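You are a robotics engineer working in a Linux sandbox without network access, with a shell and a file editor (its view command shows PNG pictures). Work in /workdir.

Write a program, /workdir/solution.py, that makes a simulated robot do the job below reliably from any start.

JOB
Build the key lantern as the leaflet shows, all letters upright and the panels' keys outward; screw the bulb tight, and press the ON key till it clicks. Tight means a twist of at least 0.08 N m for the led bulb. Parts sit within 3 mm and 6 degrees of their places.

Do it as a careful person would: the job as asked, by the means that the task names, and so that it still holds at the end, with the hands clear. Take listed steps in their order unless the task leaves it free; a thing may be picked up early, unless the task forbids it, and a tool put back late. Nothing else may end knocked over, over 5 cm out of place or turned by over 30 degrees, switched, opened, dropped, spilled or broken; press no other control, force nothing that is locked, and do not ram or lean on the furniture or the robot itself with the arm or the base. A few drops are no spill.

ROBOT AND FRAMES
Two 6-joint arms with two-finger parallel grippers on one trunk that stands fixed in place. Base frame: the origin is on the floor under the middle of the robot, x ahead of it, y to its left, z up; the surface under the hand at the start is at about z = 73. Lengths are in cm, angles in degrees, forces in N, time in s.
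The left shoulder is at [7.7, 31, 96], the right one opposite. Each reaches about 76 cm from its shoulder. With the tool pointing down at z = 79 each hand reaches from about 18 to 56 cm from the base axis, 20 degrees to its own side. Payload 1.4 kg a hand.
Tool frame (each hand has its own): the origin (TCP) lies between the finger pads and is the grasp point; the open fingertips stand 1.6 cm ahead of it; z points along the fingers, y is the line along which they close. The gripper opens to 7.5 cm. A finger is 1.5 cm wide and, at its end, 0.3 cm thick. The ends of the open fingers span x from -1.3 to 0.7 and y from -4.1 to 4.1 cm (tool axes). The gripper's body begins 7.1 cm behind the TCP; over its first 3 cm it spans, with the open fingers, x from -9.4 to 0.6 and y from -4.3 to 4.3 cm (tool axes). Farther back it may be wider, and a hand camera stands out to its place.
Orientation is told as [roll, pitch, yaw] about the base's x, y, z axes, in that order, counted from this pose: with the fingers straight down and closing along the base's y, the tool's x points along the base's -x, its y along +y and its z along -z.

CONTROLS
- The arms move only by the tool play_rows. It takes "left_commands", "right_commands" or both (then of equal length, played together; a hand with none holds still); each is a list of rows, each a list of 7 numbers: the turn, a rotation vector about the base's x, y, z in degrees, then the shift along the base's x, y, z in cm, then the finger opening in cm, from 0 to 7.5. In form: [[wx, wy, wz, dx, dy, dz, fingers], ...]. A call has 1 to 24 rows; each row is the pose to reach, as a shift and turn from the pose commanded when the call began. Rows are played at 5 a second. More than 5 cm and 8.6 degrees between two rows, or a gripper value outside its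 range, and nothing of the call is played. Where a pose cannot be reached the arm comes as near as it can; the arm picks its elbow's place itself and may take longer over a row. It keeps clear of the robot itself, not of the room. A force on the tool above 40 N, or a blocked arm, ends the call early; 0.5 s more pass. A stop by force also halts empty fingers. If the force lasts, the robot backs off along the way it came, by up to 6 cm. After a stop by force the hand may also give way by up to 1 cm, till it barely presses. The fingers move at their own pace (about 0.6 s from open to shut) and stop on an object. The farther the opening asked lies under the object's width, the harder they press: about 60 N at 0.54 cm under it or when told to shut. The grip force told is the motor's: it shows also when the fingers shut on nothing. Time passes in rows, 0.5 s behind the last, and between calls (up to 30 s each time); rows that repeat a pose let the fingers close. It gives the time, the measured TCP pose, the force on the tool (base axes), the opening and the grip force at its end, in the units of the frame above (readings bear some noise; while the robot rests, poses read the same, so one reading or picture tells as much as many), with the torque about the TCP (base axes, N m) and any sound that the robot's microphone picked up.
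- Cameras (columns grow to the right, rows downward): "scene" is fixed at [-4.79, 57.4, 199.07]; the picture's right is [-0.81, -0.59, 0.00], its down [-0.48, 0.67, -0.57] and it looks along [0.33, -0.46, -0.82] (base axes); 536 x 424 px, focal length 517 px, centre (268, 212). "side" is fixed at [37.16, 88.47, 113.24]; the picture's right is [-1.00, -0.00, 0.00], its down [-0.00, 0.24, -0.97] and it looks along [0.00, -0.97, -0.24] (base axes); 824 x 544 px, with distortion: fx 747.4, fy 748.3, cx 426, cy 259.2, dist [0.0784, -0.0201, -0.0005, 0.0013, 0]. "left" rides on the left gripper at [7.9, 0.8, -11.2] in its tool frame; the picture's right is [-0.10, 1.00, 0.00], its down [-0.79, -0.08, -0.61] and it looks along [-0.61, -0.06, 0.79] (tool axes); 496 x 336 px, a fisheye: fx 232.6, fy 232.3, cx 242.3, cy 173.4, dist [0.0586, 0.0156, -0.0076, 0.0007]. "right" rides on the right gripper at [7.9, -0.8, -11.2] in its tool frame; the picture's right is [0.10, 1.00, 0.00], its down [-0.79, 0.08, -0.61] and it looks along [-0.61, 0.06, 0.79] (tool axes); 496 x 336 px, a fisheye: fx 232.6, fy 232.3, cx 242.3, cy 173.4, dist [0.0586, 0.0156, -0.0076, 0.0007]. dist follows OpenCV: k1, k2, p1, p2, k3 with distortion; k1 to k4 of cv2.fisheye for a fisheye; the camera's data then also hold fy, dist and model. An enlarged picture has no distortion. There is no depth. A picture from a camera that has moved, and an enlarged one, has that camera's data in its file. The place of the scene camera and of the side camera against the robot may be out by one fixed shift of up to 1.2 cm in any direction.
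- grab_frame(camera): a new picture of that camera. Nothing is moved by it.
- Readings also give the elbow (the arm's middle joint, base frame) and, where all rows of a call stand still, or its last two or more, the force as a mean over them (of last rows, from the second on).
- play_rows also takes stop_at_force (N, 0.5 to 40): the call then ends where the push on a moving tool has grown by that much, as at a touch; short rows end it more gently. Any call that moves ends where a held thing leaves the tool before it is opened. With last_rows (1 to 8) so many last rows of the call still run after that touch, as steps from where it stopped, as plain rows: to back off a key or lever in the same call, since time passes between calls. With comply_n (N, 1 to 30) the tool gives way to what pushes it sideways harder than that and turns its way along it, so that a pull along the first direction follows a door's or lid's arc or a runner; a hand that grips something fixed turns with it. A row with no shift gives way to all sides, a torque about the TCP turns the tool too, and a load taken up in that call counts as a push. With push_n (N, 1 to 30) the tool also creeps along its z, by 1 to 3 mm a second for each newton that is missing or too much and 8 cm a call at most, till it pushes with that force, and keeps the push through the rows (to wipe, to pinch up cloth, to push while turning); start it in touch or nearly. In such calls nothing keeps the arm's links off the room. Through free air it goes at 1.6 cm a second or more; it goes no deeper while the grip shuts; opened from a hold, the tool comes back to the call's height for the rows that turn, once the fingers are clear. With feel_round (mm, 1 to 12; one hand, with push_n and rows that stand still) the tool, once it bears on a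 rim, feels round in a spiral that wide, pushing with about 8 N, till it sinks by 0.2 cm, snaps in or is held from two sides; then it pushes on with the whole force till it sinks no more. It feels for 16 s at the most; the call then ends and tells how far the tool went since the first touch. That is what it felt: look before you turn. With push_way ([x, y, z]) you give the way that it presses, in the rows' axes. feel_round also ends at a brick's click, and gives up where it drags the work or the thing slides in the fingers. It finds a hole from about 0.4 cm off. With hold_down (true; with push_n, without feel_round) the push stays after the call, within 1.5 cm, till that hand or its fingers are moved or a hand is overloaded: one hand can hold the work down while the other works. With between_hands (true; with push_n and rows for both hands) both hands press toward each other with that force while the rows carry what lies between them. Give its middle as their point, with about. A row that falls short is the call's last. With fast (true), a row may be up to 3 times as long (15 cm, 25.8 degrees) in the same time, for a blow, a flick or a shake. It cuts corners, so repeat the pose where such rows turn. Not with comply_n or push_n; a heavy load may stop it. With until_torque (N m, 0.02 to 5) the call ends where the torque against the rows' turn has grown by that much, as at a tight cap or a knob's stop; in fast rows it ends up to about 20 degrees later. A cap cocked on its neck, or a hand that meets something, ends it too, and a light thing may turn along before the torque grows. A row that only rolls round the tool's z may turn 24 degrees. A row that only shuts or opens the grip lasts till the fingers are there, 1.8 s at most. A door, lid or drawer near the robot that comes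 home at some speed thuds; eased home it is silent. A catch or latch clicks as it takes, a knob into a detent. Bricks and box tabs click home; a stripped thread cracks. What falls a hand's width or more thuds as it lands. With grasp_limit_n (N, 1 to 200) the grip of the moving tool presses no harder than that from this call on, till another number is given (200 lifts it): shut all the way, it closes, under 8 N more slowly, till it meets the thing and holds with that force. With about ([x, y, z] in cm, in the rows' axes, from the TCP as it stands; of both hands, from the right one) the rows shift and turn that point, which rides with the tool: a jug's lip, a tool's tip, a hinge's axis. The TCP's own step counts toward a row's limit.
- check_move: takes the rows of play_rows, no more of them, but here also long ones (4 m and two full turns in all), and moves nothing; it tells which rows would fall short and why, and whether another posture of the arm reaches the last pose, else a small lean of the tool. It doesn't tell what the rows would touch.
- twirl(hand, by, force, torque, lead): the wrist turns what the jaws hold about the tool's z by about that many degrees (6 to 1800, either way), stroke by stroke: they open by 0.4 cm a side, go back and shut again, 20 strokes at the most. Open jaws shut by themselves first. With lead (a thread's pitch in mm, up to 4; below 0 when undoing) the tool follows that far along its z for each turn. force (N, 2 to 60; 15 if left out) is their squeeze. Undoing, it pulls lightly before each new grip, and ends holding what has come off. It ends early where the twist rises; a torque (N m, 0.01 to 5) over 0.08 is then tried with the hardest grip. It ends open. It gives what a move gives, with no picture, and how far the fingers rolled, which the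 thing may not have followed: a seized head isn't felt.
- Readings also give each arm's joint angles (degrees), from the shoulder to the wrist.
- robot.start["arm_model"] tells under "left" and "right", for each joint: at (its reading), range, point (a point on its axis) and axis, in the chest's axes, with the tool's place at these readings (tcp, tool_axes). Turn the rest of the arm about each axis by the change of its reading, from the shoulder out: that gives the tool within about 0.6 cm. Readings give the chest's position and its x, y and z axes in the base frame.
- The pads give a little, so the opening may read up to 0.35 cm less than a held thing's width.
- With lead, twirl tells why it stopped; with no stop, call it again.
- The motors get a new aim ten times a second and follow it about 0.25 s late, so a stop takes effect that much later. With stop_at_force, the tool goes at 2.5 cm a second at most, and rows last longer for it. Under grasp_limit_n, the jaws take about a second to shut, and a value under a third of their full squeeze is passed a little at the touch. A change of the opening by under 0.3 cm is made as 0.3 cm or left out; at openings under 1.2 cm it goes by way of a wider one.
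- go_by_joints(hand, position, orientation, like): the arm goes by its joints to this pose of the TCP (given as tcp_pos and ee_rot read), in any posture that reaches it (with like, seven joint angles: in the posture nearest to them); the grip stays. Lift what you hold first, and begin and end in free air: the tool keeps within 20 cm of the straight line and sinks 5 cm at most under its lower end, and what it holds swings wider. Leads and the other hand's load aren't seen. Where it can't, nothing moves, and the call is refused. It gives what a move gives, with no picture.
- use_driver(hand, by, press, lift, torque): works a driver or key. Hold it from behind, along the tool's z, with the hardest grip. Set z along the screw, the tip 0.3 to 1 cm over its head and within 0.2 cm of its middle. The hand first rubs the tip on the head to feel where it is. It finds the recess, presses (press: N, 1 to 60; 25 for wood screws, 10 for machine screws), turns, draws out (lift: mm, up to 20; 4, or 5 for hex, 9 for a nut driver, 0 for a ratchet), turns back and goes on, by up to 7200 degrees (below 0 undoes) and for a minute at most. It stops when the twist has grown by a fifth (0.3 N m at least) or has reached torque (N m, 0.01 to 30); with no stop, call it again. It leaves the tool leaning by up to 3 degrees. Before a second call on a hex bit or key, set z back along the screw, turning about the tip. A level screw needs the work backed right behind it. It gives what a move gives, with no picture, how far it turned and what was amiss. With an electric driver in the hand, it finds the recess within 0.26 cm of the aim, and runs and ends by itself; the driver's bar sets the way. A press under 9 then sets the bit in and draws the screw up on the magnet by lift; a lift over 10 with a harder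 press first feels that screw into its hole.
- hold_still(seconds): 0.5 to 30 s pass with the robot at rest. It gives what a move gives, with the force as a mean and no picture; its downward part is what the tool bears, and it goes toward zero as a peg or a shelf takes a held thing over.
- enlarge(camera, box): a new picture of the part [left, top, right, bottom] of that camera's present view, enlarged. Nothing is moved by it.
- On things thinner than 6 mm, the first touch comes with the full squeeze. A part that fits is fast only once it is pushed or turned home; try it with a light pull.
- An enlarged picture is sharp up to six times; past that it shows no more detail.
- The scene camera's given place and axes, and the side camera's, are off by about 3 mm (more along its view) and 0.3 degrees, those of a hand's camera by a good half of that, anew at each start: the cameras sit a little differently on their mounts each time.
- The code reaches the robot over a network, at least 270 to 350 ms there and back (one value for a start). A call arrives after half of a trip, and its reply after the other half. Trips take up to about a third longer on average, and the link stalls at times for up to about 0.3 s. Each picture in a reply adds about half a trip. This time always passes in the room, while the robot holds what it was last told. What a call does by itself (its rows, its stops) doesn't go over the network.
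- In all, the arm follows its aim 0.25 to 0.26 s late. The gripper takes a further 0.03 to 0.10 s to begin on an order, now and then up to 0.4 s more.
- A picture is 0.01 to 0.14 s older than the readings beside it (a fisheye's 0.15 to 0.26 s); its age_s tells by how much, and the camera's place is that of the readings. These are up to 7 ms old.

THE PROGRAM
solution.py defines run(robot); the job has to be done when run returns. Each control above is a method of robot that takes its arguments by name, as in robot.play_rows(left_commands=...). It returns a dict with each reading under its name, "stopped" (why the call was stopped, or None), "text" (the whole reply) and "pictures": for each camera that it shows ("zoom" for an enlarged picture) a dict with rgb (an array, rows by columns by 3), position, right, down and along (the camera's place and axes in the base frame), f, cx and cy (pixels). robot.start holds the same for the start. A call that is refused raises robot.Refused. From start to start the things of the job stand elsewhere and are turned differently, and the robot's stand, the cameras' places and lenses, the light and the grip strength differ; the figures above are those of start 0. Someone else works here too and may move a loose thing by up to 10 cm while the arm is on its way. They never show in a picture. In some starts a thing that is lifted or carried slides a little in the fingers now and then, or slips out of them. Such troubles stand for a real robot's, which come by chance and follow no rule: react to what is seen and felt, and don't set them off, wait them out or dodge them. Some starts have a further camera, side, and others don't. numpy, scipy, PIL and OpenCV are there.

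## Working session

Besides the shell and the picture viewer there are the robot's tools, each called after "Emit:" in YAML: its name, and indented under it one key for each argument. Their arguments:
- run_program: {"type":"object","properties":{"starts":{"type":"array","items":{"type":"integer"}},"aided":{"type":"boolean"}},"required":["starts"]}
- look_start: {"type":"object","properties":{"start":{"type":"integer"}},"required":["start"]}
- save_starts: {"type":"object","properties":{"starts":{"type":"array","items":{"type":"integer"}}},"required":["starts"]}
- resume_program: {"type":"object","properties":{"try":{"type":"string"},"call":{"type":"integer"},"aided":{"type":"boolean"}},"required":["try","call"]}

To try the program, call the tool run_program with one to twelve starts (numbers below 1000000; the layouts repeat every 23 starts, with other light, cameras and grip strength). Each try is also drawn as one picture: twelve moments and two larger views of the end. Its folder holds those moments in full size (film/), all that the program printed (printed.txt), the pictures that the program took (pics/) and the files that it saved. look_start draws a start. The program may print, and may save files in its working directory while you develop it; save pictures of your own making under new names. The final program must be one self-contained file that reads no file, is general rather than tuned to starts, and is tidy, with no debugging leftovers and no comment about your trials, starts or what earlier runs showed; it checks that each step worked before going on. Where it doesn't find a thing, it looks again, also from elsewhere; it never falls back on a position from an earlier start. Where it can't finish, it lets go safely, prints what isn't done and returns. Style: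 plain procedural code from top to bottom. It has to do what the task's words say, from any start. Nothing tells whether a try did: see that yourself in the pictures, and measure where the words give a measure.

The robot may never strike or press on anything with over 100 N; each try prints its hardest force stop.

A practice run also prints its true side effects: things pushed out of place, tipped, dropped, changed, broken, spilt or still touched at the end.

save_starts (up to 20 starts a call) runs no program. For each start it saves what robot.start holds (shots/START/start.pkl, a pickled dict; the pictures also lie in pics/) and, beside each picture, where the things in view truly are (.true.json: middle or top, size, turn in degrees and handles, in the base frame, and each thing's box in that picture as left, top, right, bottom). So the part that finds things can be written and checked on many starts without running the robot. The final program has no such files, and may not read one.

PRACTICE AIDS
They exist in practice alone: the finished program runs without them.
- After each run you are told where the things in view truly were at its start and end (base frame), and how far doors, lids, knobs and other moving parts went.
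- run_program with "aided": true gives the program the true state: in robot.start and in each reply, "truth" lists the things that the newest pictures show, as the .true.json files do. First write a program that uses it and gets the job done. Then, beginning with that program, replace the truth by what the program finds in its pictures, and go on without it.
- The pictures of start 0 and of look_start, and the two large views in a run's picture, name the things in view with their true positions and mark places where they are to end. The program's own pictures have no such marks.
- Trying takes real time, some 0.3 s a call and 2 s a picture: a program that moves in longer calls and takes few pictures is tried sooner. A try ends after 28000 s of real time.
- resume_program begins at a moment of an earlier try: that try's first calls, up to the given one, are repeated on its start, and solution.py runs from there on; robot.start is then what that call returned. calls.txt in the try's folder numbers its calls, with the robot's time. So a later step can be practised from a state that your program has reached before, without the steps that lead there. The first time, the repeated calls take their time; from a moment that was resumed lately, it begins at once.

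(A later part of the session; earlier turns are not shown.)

```bash
cd /workdir; cat src/60_vision*
```

```text
# ---------------------------------------------------------------- matching edges

def project(lens, points):
    """Pixels for points in the camera's frame."""
    flat = points[..., :2] / np.maximum(points[..., 2:], 0.1)
    if lens.get("model") == "fisheye":
        radius = norm(points[..., :2], axis=-1, keepdims=True) + 1e-9
        angle = np.arctan2(radius, points[..., 2:])
        flat = points[..., :2] / radius * angle * np.polyval([*lens["dist"][::-1], 1], angle ** 2)
    return flat * (lens["f"], lens.get("fy", lens["f"])) + (lens["cx"], lens["cy"])


def photograph(hand, target=None, radius=None):
    """A picture from a hand's camera: all of its view, or a ball round a target enlarged."""
    arm = world.arms[hand]
    if target is None:
        picture = world.robot.grab_frame(camera=hand)["pictures"][hand]
    else:
        point, size = carry(inverse(where(CAMERAS[hand])), [target])[0], np.array(arm.lens["rgb"].shape[1::-1])
        half = np.clip(arm.lens["f"] * np.arctan(radius / norm(point)), 42, 130)
        middle = np.clip(project(arm.lens, point), half, size - half)
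        picture = world.robot.enlarge(camera=hand, box=np.r_[middle - half, middle + half].tolist())["pictures"]["zoom"]
    seen = backward(hand, camera_pose(picture) @ inverse(arm.mount))[0]
    arm.read = np.where(np.abs(seen - arm.read) < 0.15, (seen + arm.read) / 2, seen)
    image = cv2.GaussianBlur(8 * np.sqrt(picture["rgb"].astype(np.float32) + 4), (0, 0), 1.0)
    return {**picture, "hand": hand, "image": image, "maps": {}}


def outlines(form, eye):
    """The sharp edges of a shape, with the outlines that its round parts show to an eye."""
    lines = list(form["lines"])
    for x, y, r0, z0, r1, z1 in form["cones"]:
        away = eye[:2] - (x, y)
        cosine = (r0 + (r1 - r0) / (z1 - z0) * (eye[2] - z0)) / max(norm(away), 1e-6)
        for side in (-1, 1) * bool(abs(cosine) < 1):
            angle = np.arctan2(away[1], away[0]) + side * np.arccos(cosine)
            lines.append([(x + r * np.cos(angle), y + r * np.sin(angle), z) for r, z in ((r0, z0), (r1, z1))])
    for radius in form["balls"]:
        share = (radius / norm(eye)) ** 2
        axes = np.linalg.svd(eye[None])[2]
        ring = share * eye + circle(radius * np.sqrt(1 - share), 0, count=36) @ axes[[1, 2, 0]]
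        lines += [line for line in wires(ring)["lines"] if line[:, 2].min() > -0.65 * radius]
    return np.array(lines)


def hidden(points, eye, hulls):
    """Which points lie behind or in any of some convex hulls."""
    planes, starts = np.concatenate(hulls), np.cumsum([0] + [len(planes) for planes in hulls[:-1]])
    height = planes[:, :3] @ points.T + planes[:, 3:] + 0.03
    slope = planes[:, :3] @ (eye - points).T
    share = -height / np.where(np.abs(slope) < 1e-9, 1e-9, slope)
    enters = np.maximum.reduceat(np.where(slope < 0, share, 0), starts)
    leaves = np.minimum.reduceat(np.where(slope >= 0, share, 1), starts)
    return (np.maximum(enters, 0) < np.minimum(leaves, 1)).any(0)


def in_sight(hand, points, tool=None, skip=()):
    """Which points are hidden from a hand's camera by no thing and no hand, were the tool at a pose."""
    tool = where(hand) if tool is None else tool
    eye, clear = (tool @ world.poses[CAMERAS[hand]])[:3, 3], np.ones(len(points), bool)
    blockers = [(tool if each == hand else where(each), hand_hulls(world.arms[each].width), 20) for each in HANDS]
    blockers += [(tool @ inverse(where(hand)) @ where(name) if name in load_of(hand) else where(name),
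                  SHAPES[name]["hulls"], 20 if "board" in name else 13) for name in things() if name not in skip]
    for pose, hulls, size in blockers:
        back = inverse(pose)
        near = clear & (norm(np.cross(unit(points - eye), pose[:3, 3] - eye), axis=1) < size)
        if near.any():
            clear[near] = ~hidden(carry(back, points[near]), carry(back, [eye])[0], hulls)
    return clear


def in_camera(view, name):
    return inverse(where(CAMERAS[view["hand"]])) @ where(name)


def edge_samples(view, name):
    """Points along the visible edges of a thing: their places, directions and the length each stands for."""
    pose = in_camera(view, name)
    lines = outlines(SHAPES[name], inverse(pose)[:3, 3])
    ends = project(view, carry(pose, lines.reshape(-1, 3))).reshape(-1, 2, 2)
    pixels = norm(ends[:, 1] - ends[:, 0], axis=1)
    counts = np.clip(np.ceil(pixels / 8), 1, 150).astype(int) * (pixels > 2)
    index = np.repeat(np.arange(len(lines)), counts)
    shares = (np.arange(len(index)) - np.repeat(np.cumsum(counts) - counts, counts) + 0.5) / counts[index]
    spans = (lines[:, 1] - lines[:, 0])[index]
    points = lines[index, 0] + shares[:, None] * spans
    seen = carry(pose, points)
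    at = project(view, seen)
    keep = (seen[:, 2] > 3) & (at > 4).all(1) & (at < np.array(view["rgb"].shape[1::-1]) - 4).all(1)
    keep[keep] = in_sight(view["hand"], carry(where(name), points[keep]))
    return points[keep], unit(spans[keep]), (norm(spans, axis=1) / counts[index])[keep]


def imaged(view, pose, points, directions):
    """Where edge points show, their edges' normals, and how the pixels move with the thing's twist."""
    seen = carry(pose, points)
    at = project(view, seen)
    slopes = np.stack([project(view, seen + 0.001 * axis) - at for axis in pose[:3, :3].T], -1) / 0.001
    along = unit(np.einsum("nij,nj->ni", slopes, directions))
    return at, along[:, ::-1] * (1, -1), np.concatenate([np.cross(points[:, None], slopes), slopes], -1)


def nearest_edges(view, at, normals, span):
    """How far along each normal the likeliest edge lies, and how sure it is."""
    steps, profile = np.arange(-span - 2, span + 3), 0
    for side in (-1.5, 0, 1.5):
        grid = ((at + side * normals[:, ::-1] * (1, -1))[:, None] + steps[:, None] * normals[:, None] - 0.5).astype(np.float32)
        profile = profile + cv2.remap(view["image"], grid, None, cv2.INTER_LINEAR, borderMode=cv2.BORDER_REPLICATE) / 3
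    slope = norm(profile[:, 2:] - profile[:, :-2], axis=2) / 2
    before, here, after = slope[:, :-2], slope[:, 1:-1], slope[:, 2:]
    merit = ((here > before) & (here >= after)) * np.minimum(here, 4) * np.exp(-2 * (steps[2:-2] / span) ** 2)
    best = np.arange(len(at)), merit.argmax(1)
    a, b, c = before[best], here[best], after[best]
    offset = steps[2:-2][best[1]] + np.clip((a - c) / np.minimum(2 * (a - 2 * b + c), -1e-6), -0.5, 0.5)
    return offset, np.clip((b - 0.8) / 1.7, 0, 1) * (merit[best] > 0)


def edge_maps(view, radius):
    """For eight directions, how much of an edge of that direction lies within a radius of each pixel."""
    maps = view["maps"]
    if 0 not in maps:
        x, y = (cv2.Sobel(view["image"], cv2.CV_32F, *order) / 8 for order in ((1, 0), (0, 1)))
        xx, xy, yy = (cv2.GaussianBlur((a * b).sum(2), (0, 0), 1.0) for a, b in ((x, x), (x, y), (y, y)))
        maps[0] = []
        for angle in np.arange(8) * np.pi / 8:
            across = np.maximum(np.cos(angle) ** 2 * xx + np.sin(2 * angle) * xy + np.sin(angle) ** 2 * yy, 0)
            strength = np.sqrt(across) - 1.3 * np.sqrt(np.maximum(xx + yy - across, 0))
            maps[0].append(np.clip((strength - 0.6) / 2.5, 0, 1).astype(np.float32))
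    if radius not in maps:
        box = np.ones((radius + 1, radius + 1), np.uint8)
        maps[radius] = np.array([cv2.blur(cv2.dilate(item, box), box.shape) for item in maps[0]])
    return maps[radius]


def hunt(view, at, normals, motion, covariance):
    """Searches the poses that a covariance allows, from coarse to fine, for the twist that fits edges best."""
    root = np.linalg.cholesky(covariance + 1e-10 * np.eye(6))
    some = random.permutation(len(at))[:300]
    at, moves = at[some], motion[some].reshape(-1, 6) @ root
    _, gains, axes = np.linalg.svd(moves / np.sqrt(len(at)), full_matrices=False)
    if gains[0] < 1.2:
        return np.zeros(6)
    bins = np.round(np.arctan2(normals[some, 1], normals[some, 0]) * 8 / np.pi).astype(int) % 8
    moves, (height, width) = (axes @ moves.T).astype(np.float32), view["image"].shape[:2]
    radius = next((r for r in (2, 4, 8, 16) if np.prod(np.maximum(3 * gains / r, 1)) < 2000), 32)
    elite, spread = np.zeros((1, 6)), np.full(6, 1.3)
    for radius in [r for r in (32, 16, 8, 4, 2) if r <= radius] + [2]:
        count = 3000 if len(elite) == 1 else 1200
        trials = np.r_[elite, elite[random.integers(len(elite), size=count)] + random.normal(size=(count, 6)) * spread]
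        x, y = np.moveaxis((at.astype(np.float32) + (trials.astype(np.float32) @ moves).reshape(len(trials), -1, 2)).astype(np.int32), -1, 0)
        fit = edge_maps(view, radius).ravel()[(bins * height + np.clip(y, 0, height - 1)) * width + np.clip(x, 0, width - 1)]
        elite = trials[np.argsort(0.003 * (trials ** 2).sum(1) - fit.mean(1))[:16]]
        spread = np.minimum(0.45 * radius / gains, 0.6)
    return root @ axes.T @ elite[0]


def match(view, names):
    """Fits things that move together to a picture and updates the filter.

    Returns the share of edges found, and as evidence the length of those found less that of those missed.
    """
    camera, prior = CAMERAS[view["hand"]], world.covariance
    samples = {name: edge_samples(view, name) for name in names}
    if sum(len(points) for points, _, _ in samples.values()) < 15:
        return 0.0, -np.inf
    leader = relative_sensitivity(names[0], camera)
    doubt = leader @ prior @ leader.T
    moves = [(carry(link, points), directions @ link[:3, :3].T) for name, (points, directions, _) in samples.items()
             for link in [inverse(where(names[0])) @ where(name)]]
    twist = hunt(view, *imaged(view, in_camera(view, names[0]), *map(np.concatenate, zip(*moves))), doubt)
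    moved = prior @ leader.T @ np.linalg.solve(doubt + 1e-10 * np.eye(6), twist)
    correct(moved)
    for step, span in enumerate((7, 5, 4, 3, 3)):
        if step in (0, 2):
            samples = {name: edge_samples(view, name) for name in names}
        rows, information, pull, found = [], [], [], []
        for name, (points, directions, lengths) in samples.items():
            if len(points):
                at, normals, motion = imaged(view, in_camera(view, name), points, directions)
                slopes = np.einsum("ni,nij->nj", normals, motion)
                offset, sure = nearest_edges(view, at, normals, span)
                noise = 0.35 ** 2 + 0.018 ** 2 * (slopes[:, 3:] ** 2).sum(1)
                weights = sure * lengths / 1.5 / noise / (1 + offset ** 2 / (noise + (span / 4) ** 2))
                floor = np.eye(6) + (slopes.T * weights @ slopes) * np.r_[np.full(3, 0.001), np.full(3, 0.01)] ** 2
                information.append(np.linalg.solve(floor, slopes.T * weights @ slopes))
                pull.append(np.linalg.solve(floor, slopes.T @ (weights * offset)))
                rows.append(relative_sensitivity(name, camera))
                found.append(np.c_[sure * np.exp(-offset ** 2 / (2 * noise + 1.5)), lengths])
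        if not rows:
            return 0.0, -np.inf
        weighted = np.concatenate([item @ row for item, row in zip(information, rows)])
        gain = prior @ np.concatenate(rows).T
        gain = gain @ np.linalg.inv(np.eye(len(weighted)) + weighted @ gain)
        change = gain @ (np.concatenate(pull) + weighted @ moved) - moved
        correct(change)
        moved = moved + change
    posterior = prior - gain @ weighted @ prior
    world.covariance = (posterior + posterior.T) / 2
    found, lengths = np.concatenate(found).T
    return np.average(found, weights=lengths), (found - 0.45) @ lengths


def confirm(view, names, least=0.4):
    """Matches things and keeps the result only if enough of their edges are there."""
    saved = snapshot()
    quality = match(view, names)[0]
    if quality < least:
        restore(saved)
    return quality >= least


def refit(view, name, angle, length, frame=None):
    """Matches a thing that may have moved a little, or much more if that fits clearly better. Returns the quality."""
    saved, results = snapshot(), []
    for scale, handicap in ((1, 0), (4, 0.05), (12, 0.08)):
        restore(saved)
        loosen(name, np.minimum(np.multiply(angle, scale), 15), np.multiply(length, scale), frame)
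        quality, evidence = match(view, [name])
        results.append((evidence - handicap * (abs(evidence) + 5), quality, snapshot(), scale))
    _, quality, best, scale = max(results, key=lambda result: result[0])
    restore(best if quality > 0.45 else saved)
    report("refit", name, view, [quality, float(scale), *[result[0] for result in results]])
    return quality


def go_and_view(hand, target, distance, towards, points, skip=()):
    """Takes a hand's camera to where it sees a target and most of some points, from about a direction."""
    count, towards, now = 6000, unit(np.array(towards, float)), joints_now(hand)
    out = unit(towards + random.normal(size=(count, 3)) * 0.5)
    aside = unit(np.cross(out, random.normal(size=(count, 3))))
    rays = shift(*(target + out * distance * random.uniform(0.9, 1.35, (count, 1))).T)
    rays[:, :3, :3] = np.stack([np.cross(out, aside), aside, -out], -1)
    tools = rays @ turn(y=random.uniform(12, 19, count)) @ turn(x=random.uniform(-12, 12, count))
    tools = tools @ shift(*-world.poses[CAMERAS[hand]][:3, 3])
    joints, margin = reach(hand, tools)
    costs = np.degrees(np.arccos(out @ towards)) + 0.25 * np.abs(joints - now).max(1)
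    order = np.argsort(costs)
    order = order[margin[order] > 5]
    order = order[room_for(hand, joints[order], obstacles(hand), 7.5) > 3][:60] if len(order) else order
    if not len(order):
        raise Trouble(f"the {hand} camera finds no place to look from")
    best = min(order, key=lambda index: costs[index] - 150 * in_sight(hand, points, tools[index], skip).mean())
    travel(hand, joints[best], 7.5)
```

```bash
cd /workdir; cat src/70_finding*
```

```text
# ---------------------------------------------------------------- finding things

# Mean and spread of log(red / green), log(blue / green) and log(green), each less that of the table.
COLOURS = {"table": ((0, 0, -0.05), (0.045, 0.04, 0.22)), "walnut": ((0.16, 0.03, -0.62), (0.075, 0.055, 0.25)),
           "white": ((-0.11, 0.2, 0.08), (0.06, 0.06, 0.2)), "green": ((-0.16, 0.14, -0.5), (0.07, 0.045, 0.25)),
           "yellow": ((0.03, -0.44, -0.1), (0.07, 0.12, 0.2)), "beech": ((0.13, -0.18, -0.3), (0.055, 0.07, 0.3)),
           "brass": ((0.24, -0.7, -0.6), (0.12, 0.28, 0.35)), "red": ((0.8, 0.11, -1.0), (0.22, 0.1, 0.45)),
           "gray": ((-0.11, 0.27, -1.2), (0.08, 0.06, 0.5))}
BRIGHT_TABLE = np.array([5.44, 5.3, 5.06])
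AREA = np.array([(20, -68), (70, 58)])
STATIONS = np.array([(23, -30, 4), (22, 10, 4), (43, 12, 12), (46, -32, 14)])  # reach, bearing and pitch of the tool
HEADINGS = turn(z=np.arange(0, 360, 30))

# The turns after which a thing looks nearly the same.
LIKENESSES = {"plinth": shift(y=-1.6) @ QUARTERS @ shift(y=1.6), "keycap": QUARTERS, "post": QUARTERS, "panel": QUARTERS[::2]}


def ground(points, skip=None):
    """The height of the table, board or plinth under some points."""
    heights = np.full(points.shape[:-1], TABLE)
    for name in SUPPORTS:
        if known(name) and name != skip:
            top = SHAPES[name]["bounds"][0]
            inside = (np.abs(carry(inverse(where(name)), points) - top[:3])[..., :2] < top[3:5]).all(-1)
            heights[inside] = where(name)[2, 3]
    return heights


def sampled(view, image, points):
    """An image's values where points of the base frame show; its border stands for all that is out of view."""
    at = project(view, carry(inverse(where(CAMERAS[view["hand"]])), points))
    x, y = np.moveaxis(np.clip(at, 0, np.array(image.shape[1::-1]) - 1).astype(int), -1, 0)
    return image[y, x]


def tones_of(logs):
    return np.stack([logs[..., 0] - logs[..., 1], logs[..., 2] - logs[..., 1], logs[..., 1]], -1)


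def colour_odds(view):
    """For each colour, how likely each pixel is to have it. The table, even overexposed, is the reference."""
    logs, brightest = np.log(np.pad(view["rgb"][1:-1, 1:-1], ((1, 1), (1, 1), (0, 0))).astype(np.float32) + 8), np.log(260)
    table = sampled(view, logs, np.c_[random.uniform((32, -65), (68, 55), (4000, 2)), np.full(4000, TABLE)])
    table = table[(table[:, 1] > 4.4) & (table[:, 2] < table[:, 1] - 0.08)]
    table = np.median(table[table[:, 1] >= np.median(table[:, 1]) - 0.2], 0) if len(table) else BRIGHT_TABLE
    table = np.where(table < brightest, table, np.maximum(table, table[2] + (0.38, 0.24, 0)))
    world.arms[view["hand"]].table, odds, tones = table, {}, tones_of(logs)
    for colour, ((red, blue, green), spread) in COLOURS.items():
        mean = tones_of(np.minimum(table + green + (red, 0, blue), brightest))
        odds[colour] = np.exp(-0.5 * (((tones - mean) / spread) ** 2).sum(-1))
    total = sum(odds.values()) + 0.01
    return {colour: (item / total).astype(np.float32) for colour, item in odds.items()}


def colour_maps(view):
    """The colours' odds, less what belongs to known things."""
    if "colours" not in view:
        view["colours"] = colour_odds(view)
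    maps = {colour: item.copy() for colour, item in view["colours"].items()}
    for name in things():
        for index, bounds in enumerate(SHAPES[name]["bounds"]):
            points = carry(in_camera(view, name), skin([bounds + (0, 0, 0, 0.15, 0.15, 0.15, 0)]))
            if (points[:, 2] > 1).any():
                outline = cv2.convexHull(project(view, points[points[:, 2] > 1]).astype(np.int32))
                for colour in [SHAPES[name]["spots"][0][0]] if name in SUPPORTS and index == 0 else maps:
                    cv2.fillConvexPoly(maps[colour], outline, 0)
    return maps


def guesses(view, name):
    """The two places where a thing's colours fit a wide picture best, each as likely resting poses."""
    maps, patches, rests = colour_maps(view), SHAPES[name]["spots"], np.array(RESTS[name][0])
    colour, _, points = patches[0]
    middle, size = points.mean(0), norm(points - points.mean(0), axis=1).max()

    def poses_of(trials):
        poses = turn(z=trials[:, 2]) @ rests[trials[:, 3].astype(int)]
        poses[:, :2, 3] += trials[:, :2] - carry(poses, [middle])[:, 0, :2]
        poses[:, 2, 3] += TABLE if name in STANDING else ground(trials[:, :3])
        return poses

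    def scores_of(trials):
        poses = poses_of(trials)
        return sum(weight * sampled(view, maps[key], carry(poses, probes)).mean(1) for key, weight, probes in patches)

    def refined(best, freedom):
        for step in (1.0, 0.5, 0.25):
            near = best + random.normal(size=(100, 4)) * step * (0.5 + size / 12, 0.5 + size / 12, freedom, 0)
            near = np.r_[[best], near]
            best = near[scores_of(near).argmax()]
        return best

    facing = name in STANDING and name != "plinth"
    low, high = ((64, -35), (90, 25)) if name == "leaflet" else AREA
    trials = np.c_[random.uniform(low, high, (40000, 2)), random.uniform(-1, 1, 40000) * (45 if facing else 180) - 90,
                   random.integers(len(rests), size=40000)]
    trials = trials[norm(trials[:, :2] - where(CAMERAS[view["hand"]])[:2, 3], axis=1) < 33 + size]
    probes = points[random.integers(len(points), size=(len(trials), 2))]
    trials = trials[sampled(view, maps[colour], carry(poses_of(trials), probes)).min(1) > 0.4][:4000]
    places = []
    while len(trials) and len(places) < 2:
        starts = trials[np.argsort(-scores_of(trials))[:4]]
        best = max((refined(start, 5 + 50 / size) for start in starts), key=lambda trial: scores_of(trial[None])[0])
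        if scores_of(best[None])[0] < 0.5:
            break
        others = [(*best[:2], best[2] + yaw, rest) for rest in range(len(rests)) for yaw in range(0, 360, 30)]
        others = np.array([best] + [refined(np.array(other), 0) for other in others if size < 6])
        scores = scores_of(others)
        order = np.argsort(0.06 * others[:, 3] - scores)
        places.append(poses_of(others[order[scores[order] > 0.7 * scores.max()]]))
        trials = trials[norm(trials[:, :2] - best[:2], axis=1) > size + 2]
    return places


def recognise(view, name, poses, angle, length, parent=None):
    """Tries poses for a thing on a picture and keeps the best. Returns its quality, evidence and lead in evidence."""
    saved, results = snapshot(), []
    for pose in poses:
        restore(saved)
        assume(name, parent, inverse(where(parent)) @ pose, angle, length, where(parent) if parent in HANDS else None)
        results.append((*match(view, [name] + children(name)), snapshot()))
    results.sort(key=lambda result: -result[1])
    quality, evidence, best = results[0]
    restore(best)
    return quality, evidence, evidence - max([0] + [result[1] for result in results[1:]])


def tinted(view, name, colour, other, points):
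    """The share of some points on a thing whose hue is nearer to one colour than to another."""
    logs = np.log(sampled(view, view["rgb"], carry(where(name), points)) + 8.0)
    hues = tones_of(logs - world.arms[view["hand"]].table)[:, :2]
    near, far = (norm((hues - COLOURS[key][0][:2]) / COLOURS[key][1][:2], axis=1) for key in (colour, other))
    return np.mean(near < far)


def identify(view, name, poses):
    """Fits the best of some rough poses, and then the best of its likenesses. Returns the quality, or 0 for no fit."""
    saved, tilt, (colour, _, points) = snapshot(), RESTS[name][1], SHAPES[name]["spots"][0]
    angle, length = ((tilt, tilt, 5), (2, 2, 0.05)) if name in STANDING else ((tilt, tilt, 11), (0.7, 0.7, 0.5))
    recognise(view, name, poses, angle, length)
    poses = where(name) @ LIKENESSES.get(kind(name), [np.eye(4)])
    restore(saved)
    quality, evidence, _ = recognise(view, name, poses, np.minimum(angle, 5), length)
    report("identify", name, view, [quality, evidence, tinted(view, name, colour, "table", points)])
    needed = min(1.5 * size_of(name), 25) + 9 * len(children(name)) * (name != "plinth")
    if quality < 0.58 or evidence < needed or name in ("bulb", "tube") and tinted(view, name, colour, "table", points) < 0.5:
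        restore(saved)
        return 0.0
    return quality


def lay_down(name):
    """Tells the filter that a loose thing's lowest points lie on what is under them."""
    points = carry(where(name), np.unique(np.reshape(SHAPES[name]["lines"], (-1, 3)), axis=0))
    points = np.r_[points, np.reshape([where(name)[:3, 3] - (0, 0, radius) for radius in SHAPES[name]["balls"]], (-1, 3))]
    heights = ground(points)
    spaces = points[:, 2] - heights
    low = np.flatnonzero((spaces < spaces.min() + 0.15) & (np.ptp(ground(points[:, None] + square(0.6, 0)), axis=1) == 0))
    under = [board for board in SUPPORTS if np.allclose(heights[low], where(board)[2, 3])] or [None]
    if abs(spaces.min()) < 0.7 and len(low):
        moves = sensitivity(name) - sensitivity(under[0])
        rows = moves[5] + np.outer(points[low, 1], moves[0]) - np.outer(points[low, 0], moves[1])
        observe(rows, -spaces[low], np.full(len(low), 0.025 * np.sqrt(len(low))))


def search(wide, name):
    """Looks for a thing in a wide picture, and checks each likely place on an enlarged one."""
    for poses in guesses(wide, name):
        assume(name, None, poses[0], 1, 1)
        view = wide if name == "leaflet" else photograph(wide["hand"], middle_of(name), size_of(name) + 2)
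        forget(name)
        if identify(view, name, poses[0] @ LIKENESSES[name] if name == "plinth" else poses):
            return True
    return False


def park(hand):
    goal = station(hand, 24, 50, 12, 100)
    if np.abs(joints_now(hand) - goal).max() > 8:
        travel(hand, goal)


def fill_racks():
    """The posts and panels stand in the racks of boards that are yet to be found."""
    for board in SUPPORTS[1:]:
        assume(board, None, shift(), 0, 0)
    for name, x, yaw in zip(POSTS, (-8.4, -2.8, 2.8, 8.4), (180, 90, 180, 270)):
        assume(name, "post board", shift(x, 8.73, 2.05) @ turn(z=yaw), 0.7, 0.1)
    for name, y in zip(PANELS, PANEL_ROWS):
        assume(name, "panel board", shift(-5, y) @ turn(x=2), 1.0, 0.12)
    for board in SUPPORTS[1:]:
        forget(board)


def review(view, skip=None):
    """Fits every standing or lying thing that a picture shows, and returns the names of those that fit."""
    return [name for name in things() if world.parents[name] is None and name not in ("leaflet", skip)
            and confirm(view, [name] + [child for child in children(name) if child != skip], 0.55)]


def find(names, first="right"):
    """Looks over the table with both hands, from other places each round, until the things are found."""
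    world.notes["unseen"] = [(shift(), (50, 0, 81, 25, 70, 8, 0))] if set(names) & set(STANDING) else []
    for attempt in range(4):
        for hand in sorted(HANDS, key=lambda hand: hand != first):
            for far, bearing, pitch in STATIONS + random.normal(size=STATIONS.shape) * (2, 12, 0) * (attempt > 1):
                if all(map(known, names)):
                    break
                park(OTHER[hand])
                travel(hand, station(hand, far, bearing, pitch), 7.5 * (attempt % 3 < 2))
                view = photograph(hand)
                review(view)
                report("wide", hand, view)
                for name in names:
                    if not known(name) and (name in STANDING or all(map(known, SUPPORTS))):
                        search(view, name)
    world.notes["unseen"] = []
    missing = [name for name in names if not known(name)]
    if missing:
        raise Trouble("cannot find the " + ", ".join(missing))


def nearer_hand(point):
    return HANDS[int(point[1] < 0)]


def resting(name):
    """The pose believed of a thing, and every way that it could rest there."""
    poses = products(HEADINGS, np.array(RESTS[name][0]))
    poses[:, :3, 3] += middle_of(name) - carry(poses, carry(inverse(where(name)), [middle_of(name)]))[:, 0]
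    return np.r_[[where(name)], poses]


def close_view(name, towards=(0, 0, 1)):
    """Takes a camera to a thing and returns an enlarged picture of it."""
    middle = middle_of(name)
    hand = min(HANDS, key=lambda hand: (hand != nearer_hand(middle)) + 2 * (bool(load_of(hand)) and abs(middle[1]) < 20))
    park(OTHER[hand])
    points = carry(where(name), skin(SHAPES[name]["bounds"]))
    go_and_view(hand, middle, 19 + size_of(name), towards, points + unit(points - middle) * 0.5 + (0, 0, 0.5), [name] + children(name))
    return photograph(hand, middle, size_of(name) + 2.5)


def examine(name):
    """Makes sure on a close picture how a thing lies, and seeks it anew if it is gone."""
    for attempt in range(8):
        if not known(name):
            find([name])
        middle, parent = middle_of(name), world.parents[name]
        view = close_view(name, carry(turn(z=110 * attempt), [(-0.35, -0.25, 1)])[0])
        review(view, name)
        if parent:
            if refit(view, name, 1.0, 0.15) > 0.55:
                return
        else:
            quality = identify(view, name, resting(name) if size_of(name) < 5.5 else [where(name)])
            if quality > 0.72 - 0.03 * attempt:
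                if name not in STANDING:
                    lay_down(name)
                return
            if quality:
                continue
        if attempt % 2:
            forget(name)
            if not search(photograph(view["hand"]), name):
                find([name], nearer_hand(middle))
    raise Trouble(f"cannot make out how the {name} lies")


def stripe(view, name, quarter):
    """How surely one face of a post shows the dark stripe of a groove, or below zero that it shows none."""
    face = where(name) @ quarter
    points = carry(face, [(0.9, y, z) for y in (-0.58, 0, 0.58) for z in np.linspace(3, 10.8, 12)])
    left, middle, right = np.log(sampled(view, view["rgb"], points)[:, 1] + 8.0).reshape(3, -1)
    seen = in_sight(view["hand"], points, skip=[name]).reshape(3, -1).all(0)
    facing = unit(where(CAMERAS[view["hand"]])[:3, 3] - points.mean(0)) @ face[:3, 0]
    return (facing > 0.25) * np.clip((np.minimum(left, right) - middle) / 0.2 - 0.5, -1, 1)[seen].sum()


def rack_view(board, side):
    """A close picture of a board's rack from its front and one side, with all in it fitted."""
    for _ in range(3):
        view = close_view(board, where(board)[:3, :3] @ (side, -0.6, 1))
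        if confirm(view, [board] + children(board), 0.55):
            return view
        examine(board)
    raise Trouble(f"cannot make out the rack on the {board}")


def read_posts():
    """Looks which way the posts' grooves face."""
    stripes = np.zeros((4, 4))
    for side in (-0.5, 0.5):
        view = rack_view("post board", side)
        stripes += [[stripe(view, name, quarter) for quarter in QUARTERS] for name in POSTS]
    for name, scores in zip(POSTS, stripes + np.roll(stripes, -1, 1)):
        assume(name, "post board", world.poses[name] @ QUARTERS[np.argmax(scores + (6, 0, 0, 0))], 0.7, 0.1)
    report("posts", None, view, stripes.round().astype(int).tolist())


def read_panels():
    """Looks which way the panels' keys face, and which two panels are red."""
    hand, redness = rack_view("panel board", 0)["hand"], {}
    for name in PANELS:
        view, saved, pose = photograph(hand, middle_of(name) + (0, 0, 2), 6), snapshot(), where(name)
        lead = recognise(view, name, pose @ LIKENESSES["panel"], 0.7, 0.1, "panel board")[2]
        if lead < 8:
            restore(saved)
        keys = carry(where(name), [(x, -0.8, z) for x in (-2.9, -1, 1, 2.9) for z in (5.5, 7.5, 8.1)])
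        tones = tones_of(np.log(sampled(view, view["rgb"], keys) + 8.0))
        redness[name] = np.average(tones[:, 0], weights=0.01 + in_sight(hand, keys, skip=[name]))
        report("rack", name, view, [lead, redness[name], norm(turn_of(inverse(pose) @ where(name)))])
    world.notes["red"] = sorted(PANELS, key=redness.get)[2:]
```

```bash
cd /workdir; cat src/80_planning*
```

```text
# ---------------------------------------------------------------- choosing grips and places

def pinches(name, width, points, spins, tilts, depths, gaps, force, leans=(np.eye(4),), beside=()):
    """Tool poses on a thing. Its points lie at a depth along the fingers, which tilt about their closing line.

    A hand may also come leaning against such a pose, and the thing then turns into line as it is taken.
    """
    poses = products(points, turn(z=spins), turn(y=-np.asarray(tilts)), DOWN, shift(z=-np.asarray(depths)))
    costs = np.resize(8 * (np.asarray(depths) - depths[0]), len(poses))
    balls, own = hand_balls(width + 0.3), scene_of([(shift(), item) for item in (*SHAPES[name]["bounds"], *beside)])
    free = clearance(carry(poses, balls[:, :3]), balls[:, 3], own) > (-1 if name == "bulb" else 0.1)
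    return SimpleNamespace(width=width, force=force, poses=poses[free], costs=costs[free], gaps=gaps, leans=np.array(leans))


FLIPS = turn(x=[0, 180])
GRIPS = {
    "plinth": pinches("plinth", 2.6, shift(z=1.55), range(0, 360, 20), (0, 10, 20), (1.1,), (0.9,), 200),
    "keycap": pinches("keycap", 1.75, shift(z=0.7), range(0, 360, 90), range(-80, 110, 8), (1.1, 1.35), (0.7, 0.4), 30,
                      products(turn(x=(0, -10, 10, -20, 20)), turn(z=(0, -12, 12, -24, 24)))),
    "bulb": pinches("bulb", 3.5, products(turn(z=range(0, 360, 15)), turn(x=(0, -20, 20, -40, 40))), (0,), range(-90, 110, 12),
                    (0.4,), (0.9, 0.5), 25),
    "tube": pinches("tube", 5.0, products(FLIPS, shift(z=(2.6, 1))), range(0, 360, 15), range(-30, 100, 10), (0,), (1.1, 0.6), 25,
                    turn(z=(0, -12, 12, -22, 22))),
    "post": pinches("post 1", 1.8, shift(z=(9.7, 8.9)), range(0, 360, 90), range(-30, 95, 6), (0.3, 1.0), (0.8,), 50,
                    turn(x=(0, -4, 4, -8, 8))),
    "panel": pinches("panel 1", 0.41, shift((-2, -1, 0, 1, 2), 0, 9.9), (0, 180), range(-10, 66, 5), (0.6,), (0.8,), 50,
                     turn(x=(0, -3, 3, -6, 6, -9, 9)), [(x, 0, 6, 0.9, 0.9, 6.2, 0) for x in (-5, 5)]),
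    "frame": pinches("frame", 2.7, products(QUARTERS, shift((-1.5, 0, 1.5), 4.95, 0.7)), (0, 180), range(-14, 50, 7), (1.15, 1.4),
                     (0.8, 0.5), 200),
    "roof": pinches("roof", 1.8, shift(z=2.05), range(0, 360, 15), range(-16, 50, 8), (0.8, 1.1), (0.8,), 50)}
GRIPS["panel"].costs += (3 * np.abs(carry(GRIPS["panel"].poses, [(0, 0, 0.6)])[:, 0, 0])
                         + 0.015 * (tilt_of(GRIPS["panel"].poses @ DOWN) - 30) ** 2)
PRESSES = products(shift(z=0.7), QUARTERS, turn(y=range(-20, 21, 5)), DOWN, shift(z=-1.1))  # upright grips on the keycap

# How high the hand waits over a thing, and lifts it; and from how high the thing is lowered into its place.
RISES = {"plinth": (2.5, 2.5), "keycap": (2.5, 2.5), "bulb": (4, 3), "tube": (5, 8), "post": (4, 3.2),
         "panel": (3.8, 13.2), "frame": (2.5, 2.5), "roof": (2.5, 2.5)}

# Where the parts sit on the plinth.
SEATS = {"keycap": shift(*SWITCH, 0.5)[None], "bulb": products(shift(z=5.8), turn(z=range(0, 360, 20))),
         "tube": products(shift(z=4), turn(z=range(0, 360, 20)), FLIPS), "post": products(QUARTERS, shift(-5, -5)),
         "panel": products(QUARTERS, shift(y=-5)), "frame": products(shift(z=11.2), QUARTERS),
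         "roof": products(shift(z=12.4), QUARTERS)}

# How the things can be set down on their way.
STOPS = {name: RESTS[name][0][0][None] for name in ("frame", "roof")}
STOPS.update(keycap=np.r_[[shift()] * 6, RESTS["keycap"][0][1] @ QUARTERS], bulb=RESTS["bulb"][0][0] @ HEADINGS,
             tube=products(np.array(RESTS["tube"][0])[[0, 0, 3]], FLIPS, HEADINGS), post=RESTS["post 1"][0][0] @ QUARTERS,
             panel=shift()[None])


def efforts(hand, tools, rise, opening=None, scene=None):
    """How hard it is for an arm to have its tool at each pose and a rise above it."""
    costs = np.full(tools.shape[:-2], np.inf)
    likely = (tools[..., 2, 2] < -0.05) & (np.abs(tools[..., 2, 1]) < 0.56)
    tools = tools[likely]
    (low, margin), (high, other) = reach(hand, tools), reach(hand, shift(z=rise) @ tools)
    margin = np.minimum(margin, other)
    found = np.where(margin > 2, 50 * np.exp(-np.abs(margin) / 7) + 0.15 * tilt_of(tools @ DOWN), np.inf)
    for joints in (low, high) if scene else ():
        possible = np.isfinite(found)
        if possible.any():
            centres, radii = arm_balls(hand, joints[possible], opening)
            room = clearance(centres, radii * 1.12, scene, 1.5)
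            found[possible] += np.where(room > 0.05, 25 * np.exp(-np.abs(room) / 0.4), np.inf)
    costs[likely] = found + 20 * np.abs(tools[:, 2, 1])
    return costs


def takings(name, hand, scene):
    """For each grip, the least cost of taking a thing where it is, and the tool's pose on it and opening for that."""
    grips, rise = GRIPS[kind(name)], RISES[kind(name)][0]
    ways = [(lean, gap) for lean in grips.leans for gap in grips.gaps if gap == grips.gaps[0] or np.trace(lean) > 3.95]
    costs = np.array([efforts(hand, where(name) @ grips.poses @ lean, rise, grips.width + 2 * gap, scene)
                      + 6 * norm(turn_of(lean)) ** 0.6 + 30 * (grips.gaps[0] - gap) for lean, gap in ways])
    leans, gaps = (np.array(column)[costs.argmin(0)] for column in zip(*ways))
    return costs.min(0) + grips.costs, grips.poses @ leans, grips.width + 2 * gaps


def settings(name, hand, poses, held, rise, scene=None):
    """The costs of letting go of a thing at each pose, held by each grip."""
    grips = GRIPS[kind(name)]
    return efforts(hand, poses[:, None] @ held, rise, grips.width + 2 * grips.gaps[-1], scene)


def regrips(name, hand, goals, scene):
    """The costs of changing a panel's grip and then setting it at each goal, by the side of the hand and the new grip."""
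    grips = GRIPS["panel"]
    costs = 12 + grips.costs + settings(name, hand, goals, grips.poses, RISES["panel"][1], scene)
    return np.array([np.where(side * grips.poses[:, 1, 1] > 0, costs, np.inf) for side in (-1, 1)])


def finishings(name, hand, goals, held, scene=None):
    """The costs of bringing a thing into each goal, held by each grip."""
    costs = settings(name, hand, goals, held, RISES[kind(name)][1], scene)
    if name in PANELS:
        costs = np.minimum(costs, regrips(name, hand, goals, scene).min(-1)[1 * (held[:, 1, 1] > 0)].T)
    return costs


def on_table(points, inset):
    """Whether points lie among the places where things have stood, so that the table is sure to be there."""
    corners = [carry(where(name), skin(SHAPES[name]["bounds"][:1])) for name in SUPPORTS]
    corners += [[middle_of(name) for name in things()], world.notes.get("table", np.zeros((0, 3)))]
    outline = ConvexHull(np.concatenate(corners)[:, :2])
    world.notes["table"] = np.concatenate(corners)[outline.vertices]
    return (points[..., :2] @ outline.equations[:, :2].T + outline.equations[:, 2] < -inset).all(-1)


def free_places(name, poses, gap):
    """Sets resting poses down on what is under them, and tells which are level there and clear of all else."""
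    points = carry(poses, skin(SHAPES[name]["bounds"]))
    heights = ground(points + unit(points - points.mean(1, keepdims=True)) * 0.8, name)
    points[..., 2] += heights.max(1, keepdims=True)
    others = scene_of([(where(other), bounds) for other in things() if other != name for bounds in SHAPES[other]["bounds"][other in SUPPORTS[1:]:]])
    free = (clearance(points, 0.0, others) > gap) & (np.ptp(heights, axis=1) == 0) & on_table(points.mean(1), min(size_of(name), 5))
    return shift(z=heights.max(1)) @ poses, free


def stopovers(name, hand=None, held=None, wanted=300):
    """Poses in which a thing can be let go on its way, maybe by a hand with some grips, and those it then settles into."""
    rests, points, count = STOPS[kind(name)], skin(SHAPES[name]["bounds"]), 60000 if hand else 4000
    x, y, yaw = random.uniform((26, -55, 0), (62, 45, 360), (count, 3)).T
    settled = shift(x, y) @ turn(z=yaw) @ rests[random.integers(len(rests), size=count)]
    axes = QUARTERS[random.integers(4, size=count)]
    angles = random.choice((0, 1), count) * {"keycap": 25, "tube": 18}.get(name, 0) * (np.abs(settled[:, 2, 2]) > 0.9)
    leans = axes @ turn(x=angles) @ inverse(axes)
    if hand:
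        tools = shift(z=TABLE) @ settled @ leans @ held[random.integers(len(held), size=count)]
        some = np.argsort(efforts(hand, tools, 3) + random.uniform(0, 60, count))[:3000]
        settled, leans = settled[some], leans[some]
    settled, free = free_places(name, settled, 2.5)
    settled, poses = settled[free][:wanted], (settled @ leans)[free][:wanted]
    poses[:, 2, 3] += carry(settled, points)[..., 2].min(1) - carry(poses, points)[..., 2].min(1)
    return poses, settled


def detours(name, goals, scene, starts):
    """Stopovers for a thing, and for each start (a hand, grips and their costs) the costs of going to a goal by them."""
    grips, (lift, rise) = GRIPS[kind(name)], RISES[kind(name)]
    found = [stopovers(name, wanted=60)] + [stopovers(name, hand, held) for hand, held, _ in starts if len(held)]
    poses, settled = map(np.concatenate, zip(*found))
    entries = [settings(name, hand, poses, held, lift, scene) + costs for hand, held, costs in starts]
    easiest = np.concatenate(entries, 1).min(1, initial=np.inf) + random.uniform(0, 50, len(poses))
    some = np.union1d(np.argsort(easiest)[:130], np.arange(len(poses))[:60])
    poses, settled, held = poses[some], settled[some], grips.poses[random.permutation(len(grips.poses))[:250]]
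    take = np.array([settings(name, hand, settled, held, lift, scene) for hand in HANDS])
    leave = np.array([settings(name, hand, poses, held, lift, scene) for hand in HANDS])
    finish = np.array([settings(name, hand, goals, held, rise, scene).min(0) for hand in HANDS])
    single = 40 + (take + finish[:, None]).min((0, 2))
    double = 60 + (take + (leave + single[:, None]).min(1, initial=np.inf)[:, None]).min((0, 2))
    onward = np.min([single, double, 200 + np.sort(np.minimum(take, 100))[..., :25].mean((0, 2))], 0)
    return poses, settled, [entry[some] + onward[:, None] for entry in entries]


def plan_pick(name, goals, direct=True):
    """The hand, its pose on a thing and its opening that bring the thing to a goal most easily, maybe by stopovers."""
    scene, held = obstacles(None, [name]), GRIPS[kind(name)].poses
    costs, tools, openings = map(np.array, zip(*[takings(name, hand, scene) for hand in HANDS]))
    totals = np.full(costs.shape, np.inf)
    for side, hand in enumerate(HANDS * direct):
        some = np.argsort(costs[side] + finishings(name, hand, goals, held).min(0))[:200]
        totals[side, some] = costs[side, some] + finishings(name, hand, goals, held[some], scene).min(0)
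    if totals.min() > 70 and name not in ("plinth", *PANELS):
        able = [np.argsort(row + random.uniform(0, 40, len(row)))[:min(np.isfinite(row).sum(), 60)] for row in costs]
        starts = [(hand, held[able[side]], costs[side, able[side]]) for side, hand in enumerate(HANDS)]
        for side, table in enumerate(detours(name, goals, scene, starts)[2]):
            totals[side, able[side]] = np.minimum(totals[side, able[side]], table.min(0, initial=np.inf))
    if not np.isfinite(totals.min()):
        raise Trouble(f"no way to bring the {name} to its place")
    side, best = np.unravel_index(totals.argmin(), totals.shape)
    report("plan", name, None, (HANDS[side], round(totals.min()), round(costs[side, best]), round(tilt_of(where(name) @ tools[side, best] @ DOWN))))
    return SimpleNamespace(hand=HANDS[side], tool=tools[side, best], held=held[best], opening=openings[side, best])


def least_pairing(costs, allowed):
    """The pairing of parts (rows) with seats (columns) that costs least, for each table of costs."""
    orders = np.array([order for order in itertools.permutations(range(4)) if allowed[range(4), order].all()])
    totals = np.minimum(costs, 300)[..., range(4), orders].sum(-1)
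    return orders[totals.argmin(-1)], totals.min(-1)


def seats_allowed(names):
    """Any post fits any corner. Cream panels go on the switch's side and the back, and red ones on the sides."""
    return np.array([[names is POSTS or (name in world.notes["red"]) == bool(seat % 2) for seat in range(4)] for name in names])


def direct_costs(names, plinths, scene=None):
    """The cost of bringing each of some like parts to each seat in one move, by pose of the plinth."""
    seats, held = SEATS[kind(names[0])], GRIPS[kind(names[0])].poses
    seats, least = seats[::len(seats) // 5 + 1], np.inf
    for hand in HANDS:
        starts = np.array([takings(name, hand, obstacles(None, [name]))[0] for name in names])
        able = random.permutation(np.flatnonzero(starts.min(0) < 70))[:400 if len(plinths) == 1 else 40 * len(names) + 20]
        ends = finishings(names[0], hand, products(plinths, seats), held[able], scene)
        ends = ends.reshape(len(plinths), 1, len(seats), -1)
        least = np.minimum(least, (starts[:, None, able] + ends).min(-1, initial=np.inf))
    return least


def building_costs(plinths, scene):
    """How hard the rest of the job is with the plinth at each pose."""
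    total = least_pairing(direct_costs(POSTS, plinths), seats_allowed(POSTS))[1]
    total = total + least_pairing(direct_costs(PANELS, plinths, scene), seats_allowed(PANELS))[1]
    for name in ("keycap", "tube", "frame", "roof"):
        upright = GRIPS[name].poses[tilt_of(GRIPS[name].poses @ DOWN) < 42]
        upright = upright[random.permutation(len(upright))[:80]]
        ends = np.min([settings(name, hand, plinths @ SEATS[name][0], upright, RISES[name][1]).min(1) for hand in HANDS], 0)
        total = total + np.minimum(np.minimum(direct_costs([name], plinths).min((1, 2)), ends + 30), 300)
    turning = [np.sort(efforts(hand, plinths[:, None] @ SEATS["bulb"] @ DOWN, 3))[:, 4:9].mean(1) for hand in HANDS]
    pressing = [efforts(hand, plinths[:, None] @ SEATS["keycap"] @ PRESSES, 2.5).min(1) for hand in HANDS]
    return total + np.minimum(np.min(turning, 0), 300) + np.minimum(np.min(pressing, 0), 300)


def building_site():
    """Where the plinth should stand for the arms to reach every seat."""
    now, scene = where("plinth"), obstacles(None, ["plinth"])
    loose = scene_of([(where(name), bounds) for name in things() if name not in STANDING for bounds in SHAPES[name]["bounds"]])
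    starts = {hand: takings("plinth", hand, scene)[0] for hand in HANDS}
    best, spread = now, np.array([8, 9, 200])
    for count, racks in ((260, None), (50, obstacles(None, ["plinth", *LOOSE, *POSTS]))):
        x, y, yaw = random.normal(size=(20 * count, 3)).T * spread[:, None]
        poses = shift(best[0, 3] + x, best[1, 3] + y) @ turn(z=yaw_of(best) + yaw) @ RESTS["plinth"][0][0]
        poses, free = free_places("plinth", poses, 1.0)
        poses = np.r_[[now, best], poses[free & (poses[:, 2, 3] < now[2, 3] + 0.5)][:count]]
        moving = np.min([(starts[hand] + settings("plinth", hand, poses, GRIPS["plinth"].poses, 2.5)).min(1) for hand in HANDS], 0)
        crowding = 25 * np.exp(-clearance(carry(poses, skin(SHAPES["plinth"]["bounds"][:1])), 0.0, loose, 8.0) / 2)
        costs = building_costs(poses, racks) + crowding + (moving + 15) * (norm(poses - now, axis=(1, 2)) > 0)
        best, spread = poses[costs.argmin()], np.array([1.5, 1.5, 8])
    report("site", None, None, [*best[:2, 3], yaw_of(best), costs.min(), costs[0]])
    return best
```

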